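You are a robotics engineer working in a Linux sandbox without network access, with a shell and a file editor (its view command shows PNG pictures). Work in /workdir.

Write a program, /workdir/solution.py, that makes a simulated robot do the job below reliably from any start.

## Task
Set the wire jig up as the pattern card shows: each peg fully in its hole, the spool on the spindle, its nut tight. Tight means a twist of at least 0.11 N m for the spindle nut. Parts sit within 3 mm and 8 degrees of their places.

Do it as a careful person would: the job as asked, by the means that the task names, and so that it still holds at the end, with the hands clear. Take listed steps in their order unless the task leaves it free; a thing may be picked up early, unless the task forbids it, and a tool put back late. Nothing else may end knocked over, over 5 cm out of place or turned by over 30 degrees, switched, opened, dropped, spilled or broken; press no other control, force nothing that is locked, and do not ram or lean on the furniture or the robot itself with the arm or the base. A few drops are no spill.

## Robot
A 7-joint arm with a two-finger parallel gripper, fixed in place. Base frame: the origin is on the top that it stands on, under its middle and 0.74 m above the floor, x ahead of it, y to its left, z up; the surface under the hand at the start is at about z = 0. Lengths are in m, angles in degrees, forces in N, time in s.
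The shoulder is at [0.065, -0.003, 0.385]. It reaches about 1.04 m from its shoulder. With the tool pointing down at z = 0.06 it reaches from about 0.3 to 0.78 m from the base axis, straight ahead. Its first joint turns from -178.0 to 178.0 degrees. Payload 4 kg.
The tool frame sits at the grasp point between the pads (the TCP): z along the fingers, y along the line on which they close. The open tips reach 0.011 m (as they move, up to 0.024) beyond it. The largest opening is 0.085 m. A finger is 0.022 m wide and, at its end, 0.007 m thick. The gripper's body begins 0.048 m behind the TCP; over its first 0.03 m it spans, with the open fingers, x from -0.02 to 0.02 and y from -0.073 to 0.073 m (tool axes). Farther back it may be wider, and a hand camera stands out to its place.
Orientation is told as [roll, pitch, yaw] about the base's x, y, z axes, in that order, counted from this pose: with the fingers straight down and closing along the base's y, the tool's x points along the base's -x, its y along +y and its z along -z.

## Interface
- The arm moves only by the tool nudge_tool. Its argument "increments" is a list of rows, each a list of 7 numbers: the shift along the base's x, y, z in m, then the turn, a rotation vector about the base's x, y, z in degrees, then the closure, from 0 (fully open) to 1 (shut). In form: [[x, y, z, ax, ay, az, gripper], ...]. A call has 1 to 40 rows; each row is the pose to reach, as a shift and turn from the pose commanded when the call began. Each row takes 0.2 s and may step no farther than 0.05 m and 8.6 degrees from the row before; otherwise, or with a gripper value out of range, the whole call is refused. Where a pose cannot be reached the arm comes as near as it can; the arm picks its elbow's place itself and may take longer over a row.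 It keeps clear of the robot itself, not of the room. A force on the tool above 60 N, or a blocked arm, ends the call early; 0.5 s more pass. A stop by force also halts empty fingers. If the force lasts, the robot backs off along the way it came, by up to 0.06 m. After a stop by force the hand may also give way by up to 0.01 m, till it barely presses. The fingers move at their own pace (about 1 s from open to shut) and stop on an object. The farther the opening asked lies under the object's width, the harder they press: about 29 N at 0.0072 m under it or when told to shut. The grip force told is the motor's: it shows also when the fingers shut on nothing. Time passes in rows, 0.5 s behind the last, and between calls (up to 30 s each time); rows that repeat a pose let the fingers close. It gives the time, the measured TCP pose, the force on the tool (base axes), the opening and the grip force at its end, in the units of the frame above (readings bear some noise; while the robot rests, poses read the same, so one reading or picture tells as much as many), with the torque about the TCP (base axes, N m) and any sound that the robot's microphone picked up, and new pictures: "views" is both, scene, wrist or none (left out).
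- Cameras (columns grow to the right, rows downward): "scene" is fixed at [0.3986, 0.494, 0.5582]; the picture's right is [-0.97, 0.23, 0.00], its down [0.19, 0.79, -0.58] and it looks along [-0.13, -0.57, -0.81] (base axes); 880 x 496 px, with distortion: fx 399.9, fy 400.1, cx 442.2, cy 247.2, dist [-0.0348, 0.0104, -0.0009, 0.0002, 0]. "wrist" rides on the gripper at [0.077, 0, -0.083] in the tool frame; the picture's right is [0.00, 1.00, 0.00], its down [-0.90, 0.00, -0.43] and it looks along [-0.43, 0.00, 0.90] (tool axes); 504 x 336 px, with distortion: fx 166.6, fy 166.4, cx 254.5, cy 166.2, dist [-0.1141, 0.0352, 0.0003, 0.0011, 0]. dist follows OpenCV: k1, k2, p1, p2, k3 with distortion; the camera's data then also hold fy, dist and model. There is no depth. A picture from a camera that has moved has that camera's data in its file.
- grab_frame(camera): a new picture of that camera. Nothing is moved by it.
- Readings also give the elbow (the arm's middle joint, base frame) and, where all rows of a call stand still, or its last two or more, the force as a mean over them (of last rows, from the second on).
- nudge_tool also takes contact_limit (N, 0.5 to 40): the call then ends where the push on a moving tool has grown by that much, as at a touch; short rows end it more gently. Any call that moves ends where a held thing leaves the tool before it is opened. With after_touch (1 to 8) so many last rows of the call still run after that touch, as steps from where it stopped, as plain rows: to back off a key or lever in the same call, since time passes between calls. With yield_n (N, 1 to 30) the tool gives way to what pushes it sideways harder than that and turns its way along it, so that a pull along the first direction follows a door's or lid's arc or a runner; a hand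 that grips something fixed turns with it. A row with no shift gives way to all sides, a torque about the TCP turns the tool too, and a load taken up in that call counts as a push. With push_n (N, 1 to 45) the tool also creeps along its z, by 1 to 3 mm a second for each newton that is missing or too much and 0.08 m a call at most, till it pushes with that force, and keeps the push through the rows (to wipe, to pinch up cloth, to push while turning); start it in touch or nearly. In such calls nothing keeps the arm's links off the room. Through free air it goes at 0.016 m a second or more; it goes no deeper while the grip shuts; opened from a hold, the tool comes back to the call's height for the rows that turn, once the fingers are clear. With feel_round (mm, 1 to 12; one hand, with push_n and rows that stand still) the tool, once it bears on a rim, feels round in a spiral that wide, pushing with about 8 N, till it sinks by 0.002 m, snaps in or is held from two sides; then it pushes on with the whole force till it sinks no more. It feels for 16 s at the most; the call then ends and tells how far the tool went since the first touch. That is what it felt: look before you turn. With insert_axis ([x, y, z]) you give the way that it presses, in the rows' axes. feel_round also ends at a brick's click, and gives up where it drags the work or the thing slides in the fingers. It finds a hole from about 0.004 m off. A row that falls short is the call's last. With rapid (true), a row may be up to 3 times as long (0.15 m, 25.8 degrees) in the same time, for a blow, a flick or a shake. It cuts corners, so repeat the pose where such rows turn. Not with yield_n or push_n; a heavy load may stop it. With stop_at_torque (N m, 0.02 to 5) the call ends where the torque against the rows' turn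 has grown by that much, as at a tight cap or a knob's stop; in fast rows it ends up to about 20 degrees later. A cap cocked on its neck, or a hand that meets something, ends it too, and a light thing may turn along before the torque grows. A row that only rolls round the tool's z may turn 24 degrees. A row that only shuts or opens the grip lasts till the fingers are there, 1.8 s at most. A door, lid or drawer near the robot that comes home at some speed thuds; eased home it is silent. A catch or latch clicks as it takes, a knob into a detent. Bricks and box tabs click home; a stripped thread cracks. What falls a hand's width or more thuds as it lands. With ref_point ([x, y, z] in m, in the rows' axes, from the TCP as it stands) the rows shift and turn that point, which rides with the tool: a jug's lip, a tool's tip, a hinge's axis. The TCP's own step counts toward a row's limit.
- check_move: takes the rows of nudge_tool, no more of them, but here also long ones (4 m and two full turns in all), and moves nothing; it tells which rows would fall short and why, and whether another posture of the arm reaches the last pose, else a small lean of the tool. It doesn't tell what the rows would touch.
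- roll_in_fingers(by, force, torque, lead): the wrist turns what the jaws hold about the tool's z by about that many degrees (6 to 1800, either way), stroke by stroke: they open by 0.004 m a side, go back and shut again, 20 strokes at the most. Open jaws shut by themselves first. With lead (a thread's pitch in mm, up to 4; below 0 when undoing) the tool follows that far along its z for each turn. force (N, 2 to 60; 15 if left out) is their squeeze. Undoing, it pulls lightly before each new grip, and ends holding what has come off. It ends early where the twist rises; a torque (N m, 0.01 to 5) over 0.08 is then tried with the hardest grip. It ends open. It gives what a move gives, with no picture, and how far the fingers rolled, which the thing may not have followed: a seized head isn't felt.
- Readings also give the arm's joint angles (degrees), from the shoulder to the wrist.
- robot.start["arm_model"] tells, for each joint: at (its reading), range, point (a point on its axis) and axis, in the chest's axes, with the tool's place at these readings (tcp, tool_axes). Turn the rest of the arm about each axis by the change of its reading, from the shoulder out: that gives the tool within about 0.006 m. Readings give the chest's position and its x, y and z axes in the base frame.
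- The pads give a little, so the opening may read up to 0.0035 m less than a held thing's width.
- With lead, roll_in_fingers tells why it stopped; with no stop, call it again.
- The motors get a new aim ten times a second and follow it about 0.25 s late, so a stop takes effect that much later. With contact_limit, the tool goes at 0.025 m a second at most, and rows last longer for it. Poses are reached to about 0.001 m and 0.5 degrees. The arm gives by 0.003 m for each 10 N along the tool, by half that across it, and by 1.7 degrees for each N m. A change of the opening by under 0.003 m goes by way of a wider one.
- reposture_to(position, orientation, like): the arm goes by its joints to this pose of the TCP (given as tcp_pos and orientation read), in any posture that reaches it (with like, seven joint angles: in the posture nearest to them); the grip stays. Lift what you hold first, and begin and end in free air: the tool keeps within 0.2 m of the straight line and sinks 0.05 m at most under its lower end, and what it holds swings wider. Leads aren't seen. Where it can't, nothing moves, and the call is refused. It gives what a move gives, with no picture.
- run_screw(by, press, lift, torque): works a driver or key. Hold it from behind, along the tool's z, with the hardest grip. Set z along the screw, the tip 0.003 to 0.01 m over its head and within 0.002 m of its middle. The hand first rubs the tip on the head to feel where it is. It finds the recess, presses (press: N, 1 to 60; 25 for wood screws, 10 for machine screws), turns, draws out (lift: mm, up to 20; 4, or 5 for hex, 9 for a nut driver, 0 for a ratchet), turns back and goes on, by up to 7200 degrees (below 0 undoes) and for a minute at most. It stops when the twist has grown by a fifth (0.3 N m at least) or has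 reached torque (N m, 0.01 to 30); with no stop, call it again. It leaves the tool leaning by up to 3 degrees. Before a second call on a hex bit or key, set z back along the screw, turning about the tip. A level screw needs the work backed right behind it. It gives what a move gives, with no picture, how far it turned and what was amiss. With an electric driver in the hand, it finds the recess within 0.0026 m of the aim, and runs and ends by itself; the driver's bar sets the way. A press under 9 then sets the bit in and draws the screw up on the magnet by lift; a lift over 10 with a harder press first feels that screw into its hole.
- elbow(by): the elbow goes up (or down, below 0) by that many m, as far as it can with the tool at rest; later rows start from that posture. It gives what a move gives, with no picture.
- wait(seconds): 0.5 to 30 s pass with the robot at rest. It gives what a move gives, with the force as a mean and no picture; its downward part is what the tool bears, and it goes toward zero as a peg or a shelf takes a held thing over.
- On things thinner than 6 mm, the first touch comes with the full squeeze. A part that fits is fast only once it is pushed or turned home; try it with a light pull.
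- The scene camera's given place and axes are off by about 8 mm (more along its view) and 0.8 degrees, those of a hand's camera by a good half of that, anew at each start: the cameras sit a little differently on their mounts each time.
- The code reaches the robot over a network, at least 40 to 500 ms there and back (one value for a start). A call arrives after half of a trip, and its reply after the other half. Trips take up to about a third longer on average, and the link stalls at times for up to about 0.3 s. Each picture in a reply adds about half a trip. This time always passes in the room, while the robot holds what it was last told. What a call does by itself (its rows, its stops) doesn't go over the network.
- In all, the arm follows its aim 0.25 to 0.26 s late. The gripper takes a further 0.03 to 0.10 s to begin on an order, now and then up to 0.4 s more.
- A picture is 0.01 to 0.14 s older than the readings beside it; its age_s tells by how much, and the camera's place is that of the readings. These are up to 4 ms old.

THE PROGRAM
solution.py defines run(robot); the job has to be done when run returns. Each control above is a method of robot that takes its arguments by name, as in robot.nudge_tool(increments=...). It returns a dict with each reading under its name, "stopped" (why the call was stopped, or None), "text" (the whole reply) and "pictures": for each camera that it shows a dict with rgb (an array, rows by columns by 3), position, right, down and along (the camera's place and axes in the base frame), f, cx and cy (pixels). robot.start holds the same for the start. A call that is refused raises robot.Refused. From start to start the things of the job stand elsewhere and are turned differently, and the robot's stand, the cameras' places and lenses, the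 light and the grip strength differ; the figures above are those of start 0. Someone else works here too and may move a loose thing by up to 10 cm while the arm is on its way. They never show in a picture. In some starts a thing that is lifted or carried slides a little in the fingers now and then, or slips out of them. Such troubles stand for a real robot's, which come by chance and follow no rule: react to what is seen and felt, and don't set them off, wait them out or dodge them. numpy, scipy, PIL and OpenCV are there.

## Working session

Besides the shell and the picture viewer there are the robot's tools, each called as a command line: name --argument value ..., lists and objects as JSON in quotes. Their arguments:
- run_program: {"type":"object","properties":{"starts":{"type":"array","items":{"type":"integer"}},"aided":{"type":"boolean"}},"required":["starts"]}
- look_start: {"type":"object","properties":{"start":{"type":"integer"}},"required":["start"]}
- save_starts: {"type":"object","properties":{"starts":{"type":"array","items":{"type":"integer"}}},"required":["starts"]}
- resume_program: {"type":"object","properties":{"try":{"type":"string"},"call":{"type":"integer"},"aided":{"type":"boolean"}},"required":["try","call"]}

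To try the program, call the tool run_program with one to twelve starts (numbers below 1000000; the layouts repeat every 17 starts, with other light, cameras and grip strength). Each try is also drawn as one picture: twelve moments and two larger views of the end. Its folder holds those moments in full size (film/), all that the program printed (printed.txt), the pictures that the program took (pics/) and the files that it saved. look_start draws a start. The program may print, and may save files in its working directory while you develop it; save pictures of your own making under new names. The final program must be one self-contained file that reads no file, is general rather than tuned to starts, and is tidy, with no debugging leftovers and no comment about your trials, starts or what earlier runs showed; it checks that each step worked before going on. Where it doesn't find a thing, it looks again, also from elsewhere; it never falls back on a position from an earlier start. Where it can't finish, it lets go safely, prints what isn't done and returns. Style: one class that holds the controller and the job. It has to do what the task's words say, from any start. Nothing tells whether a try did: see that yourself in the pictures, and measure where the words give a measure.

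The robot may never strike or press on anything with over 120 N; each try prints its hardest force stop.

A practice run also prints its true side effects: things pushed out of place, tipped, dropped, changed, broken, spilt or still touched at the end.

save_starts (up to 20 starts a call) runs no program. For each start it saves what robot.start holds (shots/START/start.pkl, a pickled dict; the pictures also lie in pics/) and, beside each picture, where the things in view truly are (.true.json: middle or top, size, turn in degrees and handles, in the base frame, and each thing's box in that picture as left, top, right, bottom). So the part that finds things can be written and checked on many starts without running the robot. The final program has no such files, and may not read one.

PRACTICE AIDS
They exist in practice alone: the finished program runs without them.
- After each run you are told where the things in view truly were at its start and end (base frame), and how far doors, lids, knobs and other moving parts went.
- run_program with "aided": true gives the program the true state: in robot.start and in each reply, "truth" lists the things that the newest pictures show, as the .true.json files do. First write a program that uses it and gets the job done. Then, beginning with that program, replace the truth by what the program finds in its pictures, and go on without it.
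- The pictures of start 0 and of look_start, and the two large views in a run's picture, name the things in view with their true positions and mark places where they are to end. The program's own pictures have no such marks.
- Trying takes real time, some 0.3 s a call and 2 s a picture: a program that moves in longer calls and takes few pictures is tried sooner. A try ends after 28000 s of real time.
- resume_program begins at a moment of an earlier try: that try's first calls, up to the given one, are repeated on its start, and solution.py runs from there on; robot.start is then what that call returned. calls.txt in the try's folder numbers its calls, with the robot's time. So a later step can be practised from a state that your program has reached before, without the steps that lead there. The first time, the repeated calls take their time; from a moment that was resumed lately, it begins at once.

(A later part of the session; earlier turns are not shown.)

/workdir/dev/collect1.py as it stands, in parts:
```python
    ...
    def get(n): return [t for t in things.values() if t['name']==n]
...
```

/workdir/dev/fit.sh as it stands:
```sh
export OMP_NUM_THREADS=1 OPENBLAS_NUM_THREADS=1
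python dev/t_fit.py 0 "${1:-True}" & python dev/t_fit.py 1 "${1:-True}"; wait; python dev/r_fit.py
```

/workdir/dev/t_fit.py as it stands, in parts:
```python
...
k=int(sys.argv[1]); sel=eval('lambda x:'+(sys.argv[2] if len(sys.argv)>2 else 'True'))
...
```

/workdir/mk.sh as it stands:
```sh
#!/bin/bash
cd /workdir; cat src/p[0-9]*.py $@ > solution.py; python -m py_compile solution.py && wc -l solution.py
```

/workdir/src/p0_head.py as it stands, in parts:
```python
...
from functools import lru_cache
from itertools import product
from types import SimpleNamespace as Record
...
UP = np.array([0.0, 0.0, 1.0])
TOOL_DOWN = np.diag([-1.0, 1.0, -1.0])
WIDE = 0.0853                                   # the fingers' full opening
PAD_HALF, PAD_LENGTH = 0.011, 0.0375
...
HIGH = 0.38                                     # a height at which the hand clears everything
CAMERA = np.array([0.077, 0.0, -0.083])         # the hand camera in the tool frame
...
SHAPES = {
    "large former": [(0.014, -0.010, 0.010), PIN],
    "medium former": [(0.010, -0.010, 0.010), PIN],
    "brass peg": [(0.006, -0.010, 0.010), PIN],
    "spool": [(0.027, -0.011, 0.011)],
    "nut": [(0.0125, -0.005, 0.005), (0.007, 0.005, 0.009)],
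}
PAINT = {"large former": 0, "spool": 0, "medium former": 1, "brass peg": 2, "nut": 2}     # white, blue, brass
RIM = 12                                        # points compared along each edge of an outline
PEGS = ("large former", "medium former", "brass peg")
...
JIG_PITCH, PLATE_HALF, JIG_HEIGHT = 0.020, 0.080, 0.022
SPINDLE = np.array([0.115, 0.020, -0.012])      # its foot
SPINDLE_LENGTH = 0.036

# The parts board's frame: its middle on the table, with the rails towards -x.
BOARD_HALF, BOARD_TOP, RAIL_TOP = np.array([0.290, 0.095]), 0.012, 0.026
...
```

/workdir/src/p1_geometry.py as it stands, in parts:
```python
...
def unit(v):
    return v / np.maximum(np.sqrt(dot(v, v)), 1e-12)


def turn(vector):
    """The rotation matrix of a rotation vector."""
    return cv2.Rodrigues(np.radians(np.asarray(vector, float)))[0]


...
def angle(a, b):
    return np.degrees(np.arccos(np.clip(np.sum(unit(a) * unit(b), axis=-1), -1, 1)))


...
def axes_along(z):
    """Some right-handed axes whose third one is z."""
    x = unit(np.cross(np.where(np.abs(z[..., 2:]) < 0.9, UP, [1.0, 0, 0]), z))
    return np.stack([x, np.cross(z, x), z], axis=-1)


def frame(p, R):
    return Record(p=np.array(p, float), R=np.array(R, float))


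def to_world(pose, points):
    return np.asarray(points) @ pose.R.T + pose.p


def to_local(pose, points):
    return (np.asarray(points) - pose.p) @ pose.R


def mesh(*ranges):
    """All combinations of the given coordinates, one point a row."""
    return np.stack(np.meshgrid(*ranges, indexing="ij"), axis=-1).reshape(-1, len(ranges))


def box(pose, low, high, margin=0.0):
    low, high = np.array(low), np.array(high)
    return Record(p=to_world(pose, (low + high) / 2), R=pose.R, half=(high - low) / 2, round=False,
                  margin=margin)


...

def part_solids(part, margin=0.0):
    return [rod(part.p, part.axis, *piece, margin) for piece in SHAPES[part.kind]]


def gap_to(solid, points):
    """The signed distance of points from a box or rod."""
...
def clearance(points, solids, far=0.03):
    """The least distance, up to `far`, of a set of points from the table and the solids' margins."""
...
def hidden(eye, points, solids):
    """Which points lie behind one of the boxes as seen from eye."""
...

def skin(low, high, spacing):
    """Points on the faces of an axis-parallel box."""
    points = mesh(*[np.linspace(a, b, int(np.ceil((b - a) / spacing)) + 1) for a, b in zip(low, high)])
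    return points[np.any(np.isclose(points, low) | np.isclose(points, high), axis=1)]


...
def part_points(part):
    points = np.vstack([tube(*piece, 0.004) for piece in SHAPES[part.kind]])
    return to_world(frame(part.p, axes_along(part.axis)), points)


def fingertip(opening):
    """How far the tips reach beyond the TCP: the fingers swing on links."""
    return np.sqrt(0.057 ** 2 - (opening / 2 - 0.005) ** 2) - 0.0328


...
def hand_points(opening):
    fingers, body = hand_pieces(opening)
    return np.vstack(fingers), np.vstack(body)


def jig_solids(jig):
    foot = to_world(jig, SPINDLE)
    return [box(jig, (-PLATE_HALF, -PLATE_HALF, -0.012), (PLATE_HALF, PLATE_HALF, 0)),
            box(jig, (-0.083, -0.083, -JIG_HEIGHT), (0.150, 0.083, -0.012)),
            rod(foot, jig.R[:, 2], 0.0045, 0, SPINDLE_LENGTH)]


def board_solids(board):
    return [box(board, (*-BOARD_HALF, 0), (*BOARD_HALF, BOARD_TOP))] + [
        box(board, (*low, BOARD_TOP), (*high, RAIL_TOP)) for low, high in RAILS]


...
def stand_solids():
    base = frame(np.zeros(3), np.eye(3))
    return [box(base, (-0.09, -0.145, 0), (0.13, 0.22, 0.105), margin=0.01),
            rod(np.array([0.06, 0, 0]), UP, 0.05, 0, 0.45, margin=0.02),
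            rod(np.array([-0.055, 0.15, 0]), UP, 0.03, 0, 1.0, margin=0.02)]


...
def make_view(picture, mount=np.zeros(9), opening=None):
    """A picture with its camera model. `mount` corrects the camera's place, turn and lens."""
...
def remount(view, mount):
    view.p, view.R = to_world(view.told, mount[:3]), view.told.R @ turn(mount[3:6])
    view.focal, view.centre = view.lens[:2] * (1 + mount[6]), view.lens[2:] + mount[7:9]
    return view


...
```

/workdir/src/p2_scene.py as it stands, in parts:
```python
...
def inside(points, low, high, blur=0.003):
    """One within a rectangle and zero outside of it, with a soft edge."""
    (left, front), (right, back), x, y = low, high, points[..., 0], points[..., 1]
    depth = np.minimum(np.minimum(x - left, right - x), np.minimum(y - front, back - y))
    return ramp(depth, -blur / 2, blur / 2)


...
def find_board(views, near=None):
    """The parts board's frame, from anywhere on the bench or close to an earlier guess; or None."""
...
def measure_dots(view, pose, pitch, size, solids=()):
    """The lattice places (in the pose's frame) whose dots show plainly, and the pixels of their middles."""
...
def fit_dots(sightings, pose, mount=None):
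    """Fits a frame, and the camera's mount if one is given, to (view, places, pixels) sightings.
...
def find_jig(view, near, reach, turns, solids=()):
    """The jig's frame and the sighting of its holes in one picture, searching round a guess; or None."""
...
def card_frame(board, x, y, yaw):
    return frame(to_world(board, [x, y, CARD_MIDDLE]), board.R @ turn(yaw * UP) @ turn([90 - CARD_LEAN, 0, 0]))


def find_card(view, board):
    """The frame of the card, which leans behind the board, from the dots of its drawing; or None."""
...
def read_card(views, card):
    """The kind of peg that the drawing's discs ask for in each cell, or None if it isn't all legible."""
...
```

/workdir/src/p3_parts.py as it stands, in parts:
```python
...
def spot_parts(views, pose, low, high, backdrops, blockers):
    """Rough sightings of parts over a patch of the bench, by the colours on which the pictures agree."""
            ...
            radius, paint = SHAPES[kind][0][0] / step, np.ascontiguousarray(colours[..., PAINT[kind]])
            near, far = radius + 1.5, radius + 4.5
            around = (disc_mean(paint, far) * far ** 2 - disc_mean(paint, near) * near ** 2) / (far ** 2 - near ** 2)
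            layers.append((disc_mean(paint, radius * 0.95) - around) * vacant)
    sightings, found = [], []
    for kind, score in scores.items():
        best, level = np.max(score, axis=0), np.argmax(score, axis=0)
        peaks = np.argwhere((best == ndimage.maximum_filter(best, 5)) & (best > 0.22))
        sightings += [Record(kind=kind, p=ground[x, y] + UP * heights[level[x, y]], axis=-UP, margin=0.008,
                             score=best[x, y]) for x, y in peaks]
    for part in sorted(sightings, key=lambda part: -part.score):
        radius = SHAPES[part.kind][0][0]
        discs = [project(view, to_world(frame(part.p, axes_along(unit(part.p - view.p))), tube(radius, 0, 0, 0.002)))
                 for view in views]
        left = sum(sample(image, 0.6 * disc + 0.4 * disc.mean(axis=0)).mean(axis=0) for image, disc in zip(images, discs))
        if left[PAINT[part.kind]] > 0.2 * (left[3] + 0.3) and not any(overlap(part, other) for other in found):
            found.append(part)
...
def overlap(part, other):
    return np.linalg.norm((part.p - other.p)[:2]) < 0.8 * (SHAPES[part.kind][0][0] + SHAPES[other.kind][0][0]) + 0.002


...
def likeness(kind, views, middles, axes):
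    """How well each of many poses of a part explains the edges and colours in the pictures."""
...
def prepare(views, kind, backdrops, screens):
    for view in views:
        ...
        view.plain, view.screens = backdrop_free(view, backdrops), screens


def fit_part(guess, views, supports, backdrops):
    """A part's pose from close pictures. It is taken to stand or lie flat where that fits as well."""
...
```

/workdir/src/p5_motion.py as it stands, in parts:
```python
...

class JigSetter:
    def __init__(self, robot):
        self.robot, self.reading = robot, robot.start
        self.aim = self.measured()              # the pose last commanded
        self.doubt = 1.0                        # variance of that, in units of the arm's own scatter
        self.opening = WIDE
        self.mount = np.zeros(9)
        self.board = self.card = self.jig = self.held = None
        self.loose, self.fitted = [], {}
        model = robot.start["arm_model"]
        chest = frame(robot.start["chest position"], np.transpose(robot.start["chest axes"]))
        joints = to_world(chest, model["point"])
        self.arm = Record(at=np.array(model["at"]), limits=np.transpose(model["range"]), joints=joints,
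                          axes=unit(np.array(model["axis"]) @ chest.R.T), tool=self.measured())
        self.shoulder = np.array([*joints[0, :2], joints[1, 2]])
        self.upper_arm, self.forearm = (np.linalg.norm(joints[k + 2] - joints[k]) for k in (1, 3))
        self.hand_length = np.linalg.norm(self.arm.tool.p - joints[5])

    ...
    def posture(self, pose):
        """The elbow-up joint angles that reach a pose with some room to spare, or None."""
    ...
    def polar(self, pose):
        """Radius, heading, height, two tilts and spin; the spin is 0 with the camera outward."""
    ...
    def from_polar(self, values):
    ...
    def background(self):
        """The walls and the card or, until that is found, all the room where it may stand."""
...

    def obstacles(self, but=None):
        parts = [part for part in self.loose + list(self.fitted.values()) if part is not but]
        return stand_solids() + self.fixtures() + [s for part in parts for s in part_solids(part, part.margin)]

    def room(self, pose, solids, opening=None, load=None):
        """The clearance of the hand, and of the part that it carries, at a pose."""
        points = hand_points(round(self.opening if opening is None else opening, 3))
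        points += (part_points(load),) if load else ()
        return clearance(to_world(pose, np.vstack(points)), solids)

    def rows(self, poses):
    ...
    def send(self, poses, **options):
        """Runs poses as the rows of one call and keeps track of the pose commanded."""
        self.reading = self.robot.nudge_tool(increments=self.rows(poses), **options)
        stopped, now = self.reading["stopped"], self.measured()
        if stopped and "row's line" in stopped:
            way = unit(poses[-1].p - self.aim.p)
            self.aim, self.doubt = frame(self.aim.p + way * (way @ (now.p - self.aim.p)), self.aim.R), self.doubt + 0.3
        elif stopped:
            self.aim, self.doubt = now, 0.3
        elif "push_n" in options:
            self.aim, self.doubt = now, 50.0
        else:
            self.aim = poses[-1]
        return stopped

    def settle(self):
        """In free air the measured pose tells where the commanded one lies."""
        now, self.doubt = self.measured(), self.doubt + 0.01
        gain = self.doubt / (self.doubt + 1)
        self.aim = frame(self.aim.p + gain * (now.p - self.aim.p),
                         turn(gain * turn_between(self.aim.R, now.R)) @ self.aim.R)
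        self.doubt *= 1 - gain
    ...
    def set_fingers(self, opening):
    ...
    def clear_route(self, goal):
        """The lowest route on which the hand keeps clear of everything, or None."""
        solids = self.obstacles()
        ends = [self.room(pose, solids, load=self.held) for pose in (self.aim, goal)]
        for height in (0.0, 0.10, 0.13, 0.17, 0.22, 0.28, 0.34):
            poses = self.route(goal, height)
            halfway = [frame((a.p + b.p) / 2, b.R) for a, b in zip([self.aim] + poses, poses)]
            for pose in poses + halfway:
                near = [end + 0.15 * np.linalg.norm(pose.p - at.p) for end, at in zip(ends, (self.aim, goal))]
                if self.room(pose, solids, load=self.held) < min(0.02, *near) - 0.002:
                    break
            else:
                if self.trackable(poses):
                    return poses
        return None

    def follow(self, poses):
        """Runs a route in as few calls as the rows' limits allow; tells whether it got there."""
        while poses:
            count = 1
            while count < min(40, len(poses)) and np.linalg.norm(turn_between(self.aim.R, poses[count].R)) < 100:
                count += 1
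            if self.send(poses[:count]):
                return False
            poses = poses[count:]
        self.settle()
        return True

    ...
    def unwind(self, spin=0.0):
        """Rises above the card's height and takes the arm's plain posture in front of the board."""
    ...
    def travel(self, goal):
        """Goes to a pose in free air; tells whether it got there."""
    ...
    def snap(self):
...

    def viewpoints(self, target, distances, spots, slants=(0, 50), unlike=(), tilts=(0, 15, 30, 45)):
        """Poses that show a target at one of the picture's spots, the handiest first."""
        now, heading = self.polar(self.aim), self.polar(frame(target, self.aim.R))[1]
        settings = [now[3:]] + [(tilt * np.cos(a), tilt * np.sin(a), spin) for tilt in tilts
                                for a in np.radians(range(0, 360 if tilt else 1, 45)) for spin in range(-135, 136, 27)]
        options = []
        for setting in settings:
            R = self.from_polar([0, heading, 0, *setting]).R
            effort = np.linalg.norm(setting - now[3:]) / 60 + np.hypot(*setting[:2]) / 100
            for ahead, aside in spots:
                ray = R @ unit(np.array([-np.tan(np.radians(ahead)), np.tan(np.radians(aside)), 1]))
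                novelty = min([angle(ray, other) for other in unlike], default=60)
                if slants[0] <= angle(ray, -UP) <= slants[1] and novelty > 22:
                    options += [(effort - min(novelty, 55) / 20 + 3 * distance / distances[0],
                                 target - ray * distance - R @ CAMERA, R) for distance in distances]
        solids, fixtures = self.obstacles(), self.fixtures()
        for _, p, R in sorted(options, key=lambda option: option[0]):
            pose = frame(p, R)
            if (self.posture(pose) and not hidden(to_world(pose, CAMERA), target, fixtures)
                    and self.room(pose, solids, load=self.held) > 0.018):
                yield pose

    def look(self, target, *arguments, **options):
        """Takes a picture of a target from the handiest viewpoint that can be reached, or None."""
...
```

```bash
cd /workdir
python - <<'E'
s=open('/workdir/src/p5_motion.py').read()
s=s.replace('''class JigSetter:
    def __init__''','''class Setback(Exception):
    """A step did not work; the job goes on from a fresh look."""


class JigSetter:
    def __init__''')
s=s.replace('''        self.loose, self.fitted = [], {}
''','''        self.loose, self.slots = [], []
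        self.clutter = 0.045                    # the height up to which something unseen may stand
''')
s=s.replace('''    def obstacles(self, but=None):
        parts = [part for part in self.loose + list(self.fitted.values()) if part is not but]
        return stand_solids() + self.fixtures() + [s for part in parts for s in part_solids(part, part.margin)]
''','''    def seated(self, slot):
        return Record(kind=slot.kind, p=to_world(self.jig, slot.place), axis=-self.jig.R[:, 2], margin=0.002, score=1.0)

    def fitted(self):
        return [self.seated(slot) for slot in self.slots if slot.filled]

    def obstacles(self, but=None):
        parts = [part for part in self.loose + self.fitted() if part is not but and part.score > 0.4]
        return stand_solids() + self.fixtures() + [s for part in parts for s in part_solids(part, part.margin)]

    def surroundings(self):
        """The obstacles, and a layer over the bench that the hand stays out of while it travels."""
        return self.obstacles() + [box(frame(np.zeros(3), np.eye(3)), (-2, -2, -1), (2, 2, self.clutter))]
''')
s=s.replace('''    def room(self, pose, solids, opening=None, load=None):
        """The clearance of the hand, and of the part that it carries, at a pose."""
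        points = hand_points(round(self.opening if opening is None else opening, 3))
        points += (part_points(load),) if load else ()
        return clearance(to_world(pose, np.vstack(points)), solids)
''','''    def room(self, pose, solids):
        """The clearance of the hand as it is now, and of the part that it carries, at a pose."""
        points = hand_points(round(self.reading["gripper_width"], 3)) + ((part_points(self.held),) if self.held else ())
        return clearance(to_world(pose, np.vstack(points)), solids)
''')
s=s.replace(", load=self.held","")
s=s.replace('''        solids = self.obstacles()
        ends''','''        solids = self.surroundings()
        ends''')
s=s.replace('''            self.aim = poses[-1]
        return stopped
''','''            self.aim = poses[-1]
        if self.held and not self.gripping(self.held.kind):
            kind, self.held = self.held.kind, None
            raise Setback(f"the {kind} left the fingers")
        return stopped

    def gripping(self, kind):
        return -0.006 < self.reading["gripper_width"] - width_of(kind) < 0.003
''')
a=s.index("    def viewpoints(")
s=s[:a]+'''    def viewpoints(self, target, distances, spots, slants, unlike=(), axis=-UP):
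        """Poses that show a target at one of the picture's spots, the handiest first.

        The line of sight keeps within `slants` of the axis and differs from those in `unlike`.
        """
        now, heading = self.polar(self.aim), self.polar(frame(target, self.aim.R))[1]
        settings = [now[3:]] + [(tilt * np.cos(a), tilt * np.sin(a), spin) for tilt in (0, 15, 30, 45)
                                for a in np.radians(range(0, 360 if tilt else 1, 45)) for spin in range(-135, 136, 27)]
        options = []
        for setting in settings:
            R = self.from_polar([0, heading, 0, *setting]).R
            effort = np.linalg.norm(setting - now[3:]) / 60 + np.hypot(*setting[:2]) / 100
            for ahead, aside in spots:
                ray = R @ unit(np.array([-np.tan(np.radians(ahead)), np.tan(np.radians(aside)), 1]))
                novelty = min([angle(ray, other) for other in unlike], default=60)
                if slants[0] <= angle(ray, axis) <= slants[1] and novelty > 22:
                    options += [(effort - min(novelty, 55) / 20 + 3 * distance / distances[0],
                                 target - ray * distance - R @ CAMERA, R) for distance in distances]
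        solids, fixtures = self.surroundings(), self.fixtures()
        for _, p, R in sorted(options, key=lambda option: option[0]):
            pose = frame(p, R)
            if (self.posture(pose) and not hidden(to_world(pose, CAMERA), target, fixtures)
                    and self.room(pose, solids) > 0.018):
                yield pose

    def reach(self, poses):
        """Travels to the first of a few poses that it can get to, and returns that pose or None."""
        return next((pose for pose in islice(poses, 3) if self.travel(pose)), None)

    def looks(self, target, count, distances, spots, slants, axis=-UP):
        """Yields pictures of a target from up to `count` different sides."""
        rays = []
        while len(rays) < count and self.reach(self.viewpoints(target, distances, spots, slants, rays, axis)):
            view = self.snap()
            rays.append(unit(target - view.p))
            yield view

'''
s=s.replace('''            if self.send(poses[:count]):''','''            if self.send(poses[:count] + poses[-1:] * (len(poses) == count < 40)):''')
open('/workdir/src/p5_motion.py','w').write(s)
s=open('/workdir/src/p0_head.py').read()
s=s.replace("from itertools import product","from itertools import chain, islice, product")
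s=s.replace('''PAINT = {''','''SIDE_GAP = 0.005                                # between each open finger and a part
PITCHES = (0, 10, 20, 30, 40, 45, 50, 55, 70, 90, 110, 125, 130, 135, 140, 150)      # of a part in the fingers
PAINT = {''')
s=s.replace('''SPINDLE_LENGTH = 0.036
''','''SPINDLE_LENGTH = 0.036
NUT_TORQUE, NUT_LEAD = 0.17, 1.0                # N m; mm a turn
''')
open('/workdir/src/p0_head.py','w').write(s)
s=open('/workdir/src/p1_geometry.py').read()
s=s.replace('''def part_solids(''','''def width_of(kind):
    return 2 * SHAPES[kind][0][0]


def part_solids(''')
s=s.replace('''def skin(''','''def raised(pose, shift):
    return frame(pose.p + shift, pose.R)


def skin(''')
open('/workdir/src/p1_geometry.py','w').write(s)
s=open('/workdir/src/p3_parts.py').read()
s=s.replace("margin=0.008,","margin=0.011,")
open('/workdir/src/p3_parts.py','w').write(s)
E
cat > src/p4_grips.py <<'E'
# ---------------------------------------------------------------- places and grips

def make_slots(pattern):
    """Where each part belongs, in the jig's frame and in the order of work.

    A part bears on the rim `entry` above its place and, once in, comes to rest `rest` above it.
    The fingers have room down to `floor` below its middle, and may leave it `spare` short of home.
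    """
    def slot(name, kind, place, entry, floor, rest=0.0, spare=0.0):
        return Record(name=name, kind=kind, place=np.array(place), entry=entry, floor=floor, rest=rest, spare=spare,
                      lying=False, filled=False)

    cells = sorted(pattern, key=lambda cell: np.hypot(cell[0] - 3, cell[1] - 3))
    return [slot(f"{pattern[column, row]} in {'ABCDEFG'[column]}{row + 1}", pattern[column, row],
                 [(column - 3) * JIG_PITCH, (3 - row) * JIG_PITCH, 0.010], 0.011, 0.010, spare=0.005)
            for column, row in cells] + [
        slot("spool on the spindle", "spool", SPINDLE + UP * 0.011, SPINDLE_LENGTH, 0.011),
        slot("nut tight on the spindle", "nut", SPINDLE + UP * 0.0325, 0.0125, 0.0065, rest=0.0065)]


def pitch_of(axis):
    """The angle by which an axis in the tool frame leans from the fingers towards the camera."""
    return np.degrees(np.arctan2(axis[0], axis[2]))


def lean_for(axis, spot):
    """How far the hand must lean about its closing line to set a part with this axis down at a spot."""
    return np.sign(axis[0] + 1e-9) * 90 * spot.lying - pitch_of(axis)


def overreach(kind, middles, axis, spot):
    """How much too far down the fingertips reach when a part, held at these places, is home."""
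    down = turn([0, -lean_for(axis, spot), 0])[:, 2]
    lowest = PAD_HALF * abs(down[0]) + fingertip(width_of(kind)) * down[2]
    return lowest - middles @ down - spot.floor + 0.002


def best_grip(part, R, spot, solids):
    """For one orientation of the hand, the merit and place (in the tool frame) of the best grip; or None."""
    radius, start, end = SHAPES[part.kind][0]
    tip, axis = fingertip(2 * radius), part.axis @ R
    across = [0.0] if spot.rest else np.arange(-0.015, 0.0151, 0.001)
    middles = mesh(across, [0.0], tip + np.arange(-0.018, 0.006, 0.001))
    line = middles[:, None] + np.linspace(start, end, 21)[:, None] * axis
    hold = (end - start) * np.mean(inside(line[..., ::2], (-PAD_HALF, -1), (PAD_HALF, tip), 0.001)
                                   * inside(line[..., ::2], (0.001 - PAD_HALF, -1), (PAD_HALF - 0.001, tip - 0.001), 0.002), axis=1)
    short = overreach(part.kind, middles, axis, spot)
    usable = (hold > 0.0045) & (short <= spot.spare)
    if not usable.any():
        return None
    middles, hold, short = middles[usable], hold[usable], short[usable]
    ends = skin((-PAD_HALF, radius, tip - 0.012), (PAD_HALF, radius + SIDE_GAP + 0.007, tip), 0.006)
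    points = part.p + (np.vstack([ends, ends * [1, -1, 1]]) - middles[:, None]) @ R.T
    gap = np.min([points[..., 2]] + [gap_to(solid, points) - solid.margin for solid in solids], axis=(0, 2))
    merit = (np.minimum(hold, 0.8 * (end - start)) + 1.5 * np.minimum(gap, 0.002) + 0.3 * np.minimum(gap, 0.006)
             - 0.4 * np.maximum(short, 0) - 0.1 * np.abs(middles[:, 0]) - (gap < 0.001))
    return (1000 * merit.max(), middles[merit.argmax()]) if merit.max() > 0 else None


def fits(pose, kind, solids):
    """The clearance of a hand that is open round a part; its body counts as a little larger."""
    fingers, body = hand_points(round(width_of(kind) + 2 * SIDE_GAP, 3))
    return min(clearance(to_world(pose, fingers), solids), clearance(to_world(pose, body), solids) - 0.004)


E
cat > src/p6_job.py <<'E'
    def find_fixtures(self):
        """Finds the board, the jig and the card, calibrates the hand camera and reads the pattern."""
        overview = [make_view(self.robot.start["pictures"]["scene"])]
        self.board = find_board(overview)
        self.unwind(90 * np.sign(self.polar(self.aim)[5]))
        for heading in (0, 45, -45):
            if not self.board and self.travel(self.from_polar([0.4, heading, HIGH, 0, 0, 0])):
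                overview.append(self.snap())
                self.board = find_board(overview[1:])
        if not self.board:
            raise Setback("the parts board was not found")
        overview = list(self.looks(self.board.p, 2, (0.42,), [(7, 0), (0, 0)], (0, 30)))
        self.board = find_board(overview, self.board) or self.board
        self.search_jig(overview)
        pattern, card_view = self.read_pattern()
        self.calibrate()
        self.board = find_board([remount(view, self.mount) for view in overview], self.board) or self.board
        self.card = find_card(remount(card_view, self.mount), self.board) or self.card
        self.slots = make_slots(pattern)

    def read_pattern(self):
        """Reads the card from one side after another until two pictures agree."""
        guess, patterns = card_frame(self.board, -0.07, 0.22, 0), []
        for view in self.looks(guess.p, 6, (0.30, 0.34), [(0, 0), (8, 0)], (0, 35), -guess.R[:, 2]):
            card = find_card(view, self.board)
            pattern = card and read_card([view], card)
            if pattern and pattern in patterns:
                self.card = card
                return pattern, view
            patterns.append(pattern)
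        raise Setback("the pattern card could not be read")

    def screens(self):
        """The things that may hide holes of the jig from the camera."""
        parts = self.fitted() + ([self.carried()] if self.held else [])
        return stand_solids()[:1] + [solid for part in parts for solid in part_solids(part)]

    def search_jig(self, views=()):
        """Finds the jig anywhere near the board, from high up."""
        for view in chain(views, self.looks(self.board.p, 4, (0.38, 0.42), [(7, 0), (0, 0)], (0, 35))):
            found = find_jig(view, raised(self.board, UP * (BOARD_TOP + JIG_HEIGHT)), 0.3, range(0, 360, 5))
            if found:
                self.jig = found[0]
                return
        raise Setback("the jig was not found")

    def jig_sightings(self, count, slants, first=()):
        """Yields sightings of the jig's holes in close pictures, and keeps its frame up to date."""
        for view in chain(first, self.looks(self.jig.p + UP * 0.001, count, (0.16, 0.18, 0.2), [(8, 0)], slants)):
            found = find_jig(view, self.jig, 0.02, [0], self.screens())
            if found:
                self.jig = found[0]
                yield found[1]

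    def locate_jig(self, first=()):
        """Measures the jig anew, in the given pictures or in new ones."""
        for _ in range(2):
            if next(self.jig_sightings(2, (0, 30), first), None):
                return
            self.search_jig()
            first = ()
        raise Setback("the jig could not be measured")

    def calibrate(self):
        """Fits the hand camera's mount and lens to the jig's holes, seen from several sides."""
        for _ in range(3):
            sightings = list(self.jig_sightings(1, (0, 12))) + list(self.jig_sightings(4, (25, 42)))
            if len(sightings) >= 3:
                jig, mount, _ = fit_dots(sightings, self.jig, self.mount)
                sightings = [(view, *measure_dots(view, jig, JIG_PITCH, 0.0045)) for view, _, _ in sightings]
                if min(len(places) for _, places, _ in sightings) >= 14:
                    jig, mount, errors = fit_dots(sightings, jig, mount)
                    if max(errors) < 0.6:
                        self.jig, self.mount = jig, mount
                        return
            self.search_jig()
        raise Setback("the hand camera could not be calibrated")

    def supports(self):
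        return board_solids(self.board) + jig_solids(self.jig)

    def backdrops(self):
        """The things whose colours could be taken for those of a part."""
        fitted = [solid for part in self.fitted() for solid in part_solids(part)]
        return self.background() + jig_solids(self.jig)[:2] + stand_solids()[:2] + fitted

    def survey(self, wide=False):
        """Looks the bench over for loose parts."""
        self.set_fingers(WIDE)
        low, high = ((-0.62, -0.36), (0.66, 0.36)) if wide else ((-0.47, -0.30), (0.47, 0.24))
        columns = np.linspace(-0.48, 0.48, 7) if wide else np.linspace(-0.30, 0.30, 5)
        columns *= -np.sign(to_local(self.board, self.aim.p)[0] + 1e-9)
        views = []
        for x, y in [(x, -0.20 if wide else -0.12) for x in columns] + [(x, 0.09) for x in columns[::-1]]:
            views += self.looks(to_world(self.board, [x, y, 0.04]), 1, (0.24, 0.28, 0.33), [(0, 0), (10, 0)], (0, 35))
        self.loose = spot_parts(views, self.board, low, high, self.backdrops(), self.supports())
        self.clutter = 0.030

    def inspect(self, rough):
        """Measures a part and its neighbours from close by; returns the part, or None if it is not there."""
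        self.set_fingers(WIDE)
        spots = [(22, 0), (18, 30), (18, -30), (-8, 28), (-8, -28), (0, 0)]
        views = list(self.looks(rough.p, 3, (0.125, 0.145, 0.17, 0.2), spots, (15, 48)))
        self.loose = [part for part in self.loose if part is not rough]
        if len(views) < 2:
            return None
        patch, measured = frame(rough.p * [1, 1, 0], np.eye(3)), []
        for guess in spot_parts(views, patch, (-0.08, -0.08), (0.08, 0.08), self.backdrops(), self.supports()):
            if np.linalg.norm(guess.p - rough.p) < 0.055:
                part = fit_part(guess, views, self.supports(), self.backdrops())
                if part.score > 0.55 and not any(overlap(part, other) for other in measured):
                    measured.append(part)
        self.loose = measured + [old for old in self.loose if not any(
            PAINT[old.kind] == PAINT[part.kind] and np.linalg.norm(old.p - part.p) < 0.02 for part in measured)]
        same = [part for part in measured if part.kind == rough.kind]
        return min(same, key=lambda part: np.linalg.norm(part.p - rough.p), default=None)

    # ------------------------------------------------------------ planning

    def open_spots(self, kind):
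        """The empty slots for a kind of part, placed in the base frame."""
        slots = [slot for slot in self.slots if slot.kind == kind and not slot.filled]
        for slot in slots:
            slot.p, slot.R = to_world(self.jig, slot.place), self.jig.R
        return slots

    def rest_spots(self, part):
        """A free and handy place on the table where a part can be laid or stood for another grip."""
        places = to_world(self.board, mesh(np.arange(-0.3, 0.31, 0.02), (-0.15, -0.18, -0.21), [0.015]))
        free = np.min([gap_to(solid, places) for solid in self.obstacles(but=part)], axis=0)
        span = np.linalg.norm((places - self.shoulder)[:, :2], axis=1)
        place = places[np.argmax(np.minimum(free, 0.07) - 0.15 * np.abs(span - 0.5)
                                 - 0.02 * np.linalg.norm(places - part.p, axis=1))] * [1, 1, 0]
        ways = [(True, width_of(part.kind) / 2), (False, SHAPES[part.kind][-1][2])]
        return [Record(name=None, p=place + UP * floor, R=np.eye(3), lying=lying, floor=floor, entry=0.0, rest=0.0, spare=0.0)
                for lying, floor in (ways if part.kind in PEGS else ways[::-1])]

    def placings(self, held, spot, solids):
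        """Yields hand poses that bring a held part home to a spot, the handiest first."""
        lean, short = lean_for(held.axis, spot), max(overreach(held.kind, held.p, held.axis, spot), 0)
        if abs(lean) > (8 if spot.rest else 62) or short > spot.spare + 0.0015:
            return
        up, spin = spot.R[:, 2], self.polar(self.aim)[5]
        turns = [spot.R @ turn(yaw * UP) @ TOOL_DOWN @ turn([0, lean, 0]) for yaw in range(0, 360, 15)]
        poses = sorted((frame(spot.p - R @ held.p, R) for R in turns), key=lambda pose: abs(self.polar(pose)[5] - spin))
        tight = []
        for pose in poses:
            room = min(fits(raised(pose, up * (short + lift)), held.kind, solids) + gain
                       for lift, gain in ((0.004, 0), (0.02, 0), (0, 0.004)))
            if room > 0.003 and self.posture(pose) and self.posture(raised(pose, up * self.hover(spot))):
                if room > 0.0045:
                    yield pose
                else:
                    tight.append(pose)
        yield from tight

    def hover(self, spot):
        """How far above its place a carried part is clear of the pegs and the spindle."""
        return spot.entry + 0.032 if spot.name else 0.065

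    def plan_pick(self, part, spot):
        """The best pose at which to grip a part so that it can be taken to a spot, or None."""
        solids, spin = self.obstacles(but=part), self.polar(self.aim)[5]
        nearby = [solid for solid in solids if gap_to(solid, part.p) < 0.06]
        options = []
        for pitch, roll in product({sign * pitch for pitch in PITCHES for sign in (1, -1)}, range(0, 360, 15)):
            R = axes_along(part.axis) @ turn(roll * UP) @ turn([0, -pitch, 0])
            lean, tilt = abs(lean_for(part.axis @ R, spot)), angle(R[:, 2], -UP)
            if tilt < 62 and lean < (1 if spot.rest else 62):
                cost = (lean / 20) ** 2 + (tilt / 22) ** 2 + 8 * abs(R[2, 1]) + abs(self.polar(frame(part.p, R))[5] - spin) / 120
                options.append((cost, R))
        plans, placeable = [], {}
        for cost, R in sorted(options, key=lambda option: option[0]):
            grip = self.posture(frame(part.p - R[:, 2] * 0.015, R)) and best_grip(part, R, spot, nearby)
            if not grip:
                continue
            pose, way = frame(part.p - R @ grip[1], R), unit(UP - R[:, 1] * R[2, 1])
            pose.above = raised(pose, way * max(0.085 - part.p[2], 0.05) / way[2])
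            room = [fits(raised(pose, way * lift), part.kind, solids) for lift in (0, 0.008, 0.02, 0.04)]
            if min(room) < 0.0008 or not self.posture(pose) or not self.posture(pose.above):
                continue
            held = Record(kind=part.kind, p=grip[1], axis=part.axis @ R)
            key = tuple(np.round(np.r_[held.p * 500, held.axis * 20]))
            if key not in placeable:
                placeable[key] = next(self.placings(held, spot, solids), None)
            if placeable[key]:
                plans.append((cost - grip[0] - 300 * min(*room[1:], 0.008), pose))
                if len(plans) == 16:
                    break
        return min(plans, key=lambda plan: plan[0])[1] if plans else None

    # ------------------------------------------------------------ handling

    def carried(self):
        """The held part in the base frame."""
        hand = self.measured()
        return Record(kind=self.held.kind, p=to_world(hand, self.held.p), axis=hand.R @ self.held.axis)

    def touch(self, goal, slow, force=3.0):
        """Goes straight on until it bears on something, the last stretch slowly; tells how far short it is."""
        way, length = unit(goal - self.aim.p), np.linalg.norm(goal - self.aim.p)
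        left = np.r_[np.linspace(length, slow, 10)[1:] if length > slow else [], np.linspace(min(slow, length), 0, int(slow / 0.002) + 2)[1:]]
        self.send([frame(goal - way * rest, self.aim.R) for rest in left], contact_limit=force)
        return (goal - self.measured().p) @ way

    def pick(self, part, pose):
        """Grips a part at a planned pose and lifts it."""
        self.set_fingers(width_of(part.kind) + 2 * SIDE_GAP)
        if not self.travel(pose.above):
            raise Setback(f"no way to the {part.kind}")
        if seen_at(part, [self.snap()], self.backdrops()) < 0.3:
            raise Setback(f"the {part.kind} is no longer where it was")
        if self.touch(pose.p, 0.008) > 0.003:
            raise Setback(f"the fingers met something beside the {part.kind}")
        if self.reading["stopped"]:
            self.line(self.aim.p + unit(pose.above.p - pose.p) * 0.001)
        self.set_fingers(0)
        if not self.gripping(part.kind):
            raise Setback(f"the fingers missed the {part.kind}")
        hand = self.measured()
        self.held = Record(kind=part.kind, p=to_local(hand, part.p) * [1, 0, 1], axis=unit(part.axis @ hand.R * [1, 0, 1]))
        self.loose = [other for other in self.loose if other is not part]
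        self.line(pose.above.p, step=0.012)

    def let_go(self, up, distance):
        """Opens the fingers a little and draws them back."""
        kind, self.held = self.held.kind, None
        self.set_fingers(width_of(kind) + 2 * SIDE_GAP)
        self.line(self.aim.p + up * distance, step=0.012)
        self.settle()

    def bring(self, spot):
        """Carries the held part over a spot; returns the hand's pose for setting it down, or None."""
        lift = spot.R[:, 2] * self.hover(spot)
        above = self.reach(raised(pose, lift) for pose in self.placings(self.held, spot, self.obstacles()))
        return above and raised(above, -lift)

    def set_down(self):
        """Puts the held part on a free place of the table."""
        for spot in self.rest_spots(self.carried()):
            pose = self.bring(spot)
            if pose:
                self.touch(pose.p - UP * 0.006, 0.014, force=2.0)
                break
        else:
            self.touch(self.aim.p - UP * min(self.aim.p[2], 0.3), 0.02)
        part = self.carried()
        self.loose.append(Record(kind=part.kind, p=part.p, axis=part.axis, margin=0.011, score=1.0))
        self.let_go(UP, 0.06)

    def insert(self, slot):
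        """Feels the held part into a slot and keeps hold of it; tells whether it is in."""
        for spiral in (3, 5, 7):
            pose = None
            for _ in range(3):
                self.open_spots(slot.kind)
                planned, pose = slot.p, self.bring(slot)
                if not pose:
                    return False
                hand = self.aim
                self.locate_jig([self.snap()])
                self.open_spots(slot.kind)
                if self.aim is not hand:
                    pose = self.bring(slot)
                    break
                if np.linalg.norm(slot.p - planned) < 0.004:
                    break
            if not pose:
                return False
            down, home = -slot.R[:, 2], slot.p - self.aim.R @ self.held.p
            self.line(home - down * (slot.entry + 0.012), step=0.012, contact_limit=3.0)
            self.settle()
            self.touch(home + down * 0.004, slot.entry + 0.012)
            for feeling in (False, True):
                if feeling:
                    self.send([self.aim] * 3, push_n=8, feel_round=spiral, insert_axis=down.tolist())
                if (home - self.measured().p) @ down < slot.rest + min((slot.entry - slot.rest) / 2, 0.006):
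                    return True
            self.line(home - down * self.hover(slot), step=0.012)
            self.settle()
        return False

    def screw_down(self):
        """Runs the nut down the spindle until it is tight; tells whether it got there."""
        self.held = None
        for _ in range(6):
            self.reading = self.robot.roll_in_fingers(by=1800, lead=NUT_LEAD, torque=NUT_TORQUE)
            if self.reading["stopped"]:
                break
        tight = "torque" in (self.reading["stopped"] or "")
        self.aim, self.doubt, self.opening = self.measured(), 1.0, self.reading["gripper_width"]
        self.line(self.aim.p + self.jig.R[:, 2] * 0.04, step=0.012)
        return tight

    def press_home(self, slot):
        """Presses on a fitted part from above; tells whether its top is where it should be."""
        opening, up = 0.024 * (slot.kind == "spool"), self.jig.R[:, 2]
        top = to_world(self.jig, slot.place) + up * (fingertip(opening) - SHAPES[slot.kind][0][1])
        self.set_fingers(opening)
        spin = self.polar(self.aim)[5]
        poses = [frame(top + up * 0.03, self.jig.R @ turn(yaw * UP) @ TOOL_DOWN) for yaw in range(0, 360, 10)]
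        poses.sort(key=lambda pose: abs(self.polar(pose)[5] - spin))
        solids = self.obstacles()
        if not self.reach(pose for pose in poses if self.posture(pose) and self.room(raised(pose, -up * 0.02), solids) > 0.004):
            return False
        proud = self.touch(top - up * 0.005, 0.02, force=6.0) - 0.005
        self.line(top + up * 0.03, step=0.012)
        self.settle()
        return abs(proud) < 0.0025

    def fit(self, part):
        """Takes a measured part to its slot or, where no grip allows that, sets it down in a better way."""
        for spot in self.open_spots(part.kind) + self.rest_spots(part)[:1 if part.kind in PEGS else 2]:
            pose = self.plan_pick(part, spot)
            if pose:
                break
        else:
            part.score = 0.41
            return
        self.pick(part, pose)
        if not spot.name or not self.insert(spot):
            self.set_down()
            return
        if spot.kind == "nut":
            tight = self.screw_down()
        else:
            tight = True
            self.let_go(spot.R[:, 2], 0.04)
        spot.filled = True
        spot.filled = self.press_home(spot) and tight
        if not spot.filled:
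            raise Setback(f"{spot.name}: it does not sit as it should")

    def recover(self):
        """Gets the hand empty and clear of the parts."""
        if self.held:
            self.line(self.aim.p + UP * np.clip(0.1 - self.aim.p[2], 0, 0.06), step=0.012)
            self.set_down()
        self.set_fingers(min(self.reading["gripper_width"] + 0.01, WIDE))
        self.line(self.aim.p + UP * np.clip(0.13 - self.aim.p[2], 0, 0.12), step=0.015)

    # ------------------------------------------------------------ the job

    def work(self):
        self.find_fixtures()
        self.survey()
        misses = 0
        for _ in range(50):
            empty = [slot.kind for slot in self.slots if not slot.filled]
            if not empty:
                break
            kinds = set(empty) & set(PEGS) or empty[:1]
            candidates = [part for part in self.loose if part.kind in kinds]
            try:
                if candidates:
                    part = self.inspect(max(candidates, key=lambda part: part.score))
                    if part:
                        self.fit(part)
                        misses = 0
                elif misses < 3:
                    self.survey(wide=misses > 0)
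                    misses += 1
                else:
                    break
            except Setback as setback:
                print(f"Trying again: {setback}.")
                self.recover()

    def run(self):
        try:
            self.work()
        except (Setback, self.robot.Refused) as trouble:
            print(f"Giving up: {trouble}.")
        self.recover()
        undone = [slot.name for slot in self.slots if not slot.filled] if self.slots else ["everything"]
        print("Not done: " + "; ".join(undone) if undone else "The jig is set up as the card shows.")


def run(robot):
    JigSetter(robot).run()
E
cat >> src/p3_parts.py <<'E'
def seen_at(part, views, backdrops):
    """How well pictures show a part at, or within a little of, its supposed pose."""
    prepare(views, part.kind, backdrops, [])
    middles = part.p + mesh(*[np.arange(-0.002, 0.0021, 0.001)] * 3)
    return likeness(part.kind, views, middles, np.tile(part.axis, (len(middles), 1))).max()


E
cat > dev/trace.py <<'E'


import pickle, time, traceback
LOG=open('log.txt','w')
np.set_printoptions(precision=4,suppress=True,linewidth=200)
def P(*a): print(*[str(x).replace('np.float64','') for x in a],file=LOG,flush=True)
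def mm(v): return np.round(np.array(v)*1000,1)
NAMES={'copper spool':'spool','spindle nut':'nut'}
def run(robot):
    J=JigSetter(robot); t0=time.time(); snaps=[]; stack=[]; last={'truth':[]}
    def centre(p): sh=SHAPES[p.kind]; return p.p+p.axis*(sh[0][1]+sh[-1][2])/2
    def versus(p):
        T=[t for t in last['truth'] or [] if NAMES.get(t['name'],t['name'])==p.kind]
        if not T: return '-'
        t=min(T,key=lambda t:np.linalg.norm(centre(p)-t['centre']))
        return 'err %s tilt %.0f/%s'%(mm(centre(p)-t['centre']),angle(p.axis,-UP),t['tilt'])
    def brief(x):
        if isinstance(x,Record):
            if hasattr(x,'name'): return str(x.name or ('lying' if x.lying else 'standing'))
            if hasattr(x,'kind'): return '%s%s %.2f'%(x.kind,mm(x.p),getattr(x,'score',0))
            if hasattr(x,'R'): return 'pose%s%s'%(mm(x.p),np.round(J.polar(x)[3:]))
        if isinstance(x,float): return '%.4f'%x
        return str(x)[:60] if isinstance(x,(str,bool,int,np.bool_,type(None))) else '.'
    def wrap(name):
        f=getattr(J,name)
        def g(*a,**k):
            stack.append(name); t=time.time()
            P(' '*len(stack)+'>',name,*[brief(x) for x in a],'@%.0f/%.0f'%(J.reading['clock'],t-t0))
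            try: r=f(*a,**k)
            except Setback as e: P(' '*len(stack)+'!',name,e); stack.pop(); raise
            extra=''
            if name=='inspect' and r: extra=versus(r)
            if name=='pick': extra='held %s pitch %.0f w %.4f'%(mm(J.held.p),pitch_of(J.held.axis),J.reading['gripper_width'])
            if name=='survey': extra=' '.join('%s%.2f'%(p.kind[0],p.score) for p in J.loose)
            if name in('calibrate','locate_jig','search_jig'):
                T=[t for t in last['truth'] or [] if t['name']=='wire jig']
                extra='%s %s'%(mm(J.jig.p),T and mm(to_world(J.jig,[.0335,0,0])-T[0]['centre']))+(str(np.round(J.mount*[1e3,1e3,1e3,1,1,1,100,1,1],1)) if name=='calibrate' else '')
            if name=='touch': extra='F %s'%J.reading['ft_force']
            if name=='find_fixtures': extra=[s.name[0]+s.name[-2:] for s in J.slots]
            if r is not None or extra: P(' '*len(stack)+'<',name,brief(r),extra,'%.0fs'%(time.time()-t))
            stack.pop(); return r
        setattr(J,name,g)
    for n in 'find_fixtures read_pattern search_jig locate_jig calibrate survey inspect plan_pick pick touch set_down insert screw_down press_home recover unwind bring check_jig regrasp'.split():
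        if hasattr(J,n): wrap(n)
    def tool(name):
        f=getattr(robot,name)
        def g(**k):
            r=f(**k)
            if name=='grab_frame':
                last['truth']=r.get('truth'); pic=dict(r['pictures'][k['camera']])
                pic['rgb']=cv2.imencode('.png',np.asarray(pic['rgb'],np.uint8))[1]
                snaps.append(dict(stack=list(stack),cam=k['camera'],pic=pic,truth=r.get('truth'),width=J.reading['gripper_width'],hand=J.measured(),held=J.held and Record(**vars(J.held)),jig=J.jig,mount=J.mount,filled=[s.filled for s in J.slots],clock=J.reading['clock']))
                if J.held: P(' '*len(stack),'  snap',len(snaps)-1,'in hand',versus(J.carried()))
                elif stack[-1:]==['pick']: P(' '*len(stack),'  snap',len(snaps)-1)
            elif name!='nudge_tool' or 'push_n' in k or (r['stopped'] and "row's line" not in r['stopped']):
                P(' '*len(stack),'  *',name,{a:b for a,b in k.items() if a in('feel_round','by')},mm(r['tcp_pos']),'F',r['ft_force'],'q',np.round(r['joint angles']),r['stopped'],*[(a,b) for a,b in r.items() if a not in robot.start and a not in('truth',"joints allow a turn about the tool's z of")])
            return r
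        setattr(robot,name,g)
    for n in('nudge_tool','grab_frame','reposture_to','elbow','roll_in_fingers'): tool(n)
    global seen_at
    sa=seen_at
    def seen_at(*a):
        r=sa(*a); P(' '*len(stack),'  seen_at %.2f'%r,a[0].kind); return r
    try: J.run()
    except Exception: traceback.print_exc(); P(traceback.format_exc())
    P('END',J.reading['clock'],round(time.time()-t0))
    pickle.dump(dict(snaps=snaps,board=J.board,card=J.card,jig=J.jig,mount=J.mount,slots=J.slots),open('log.pkl','wb'))
E
tail -c 300 src/p3_parts.py | head -3; grep -n "seen_at" -B4 src/p3_parts.py | head; ./mk.sh dev/trace.py
```

```text
ops):
    """How well pictures show a part at, or within a little of, its supposed pose."""
    prepare(views, part.kind, backdrops, [])
195-        axis = axis * -np.sign(axis[2] + 1e-9)
196-    return Record(kind=kind, p=middle, axis=axis, margin=0.0015, score=value)
197-
198-
199:def seen_at(part, views, backdrops):
1520 solution.py
```

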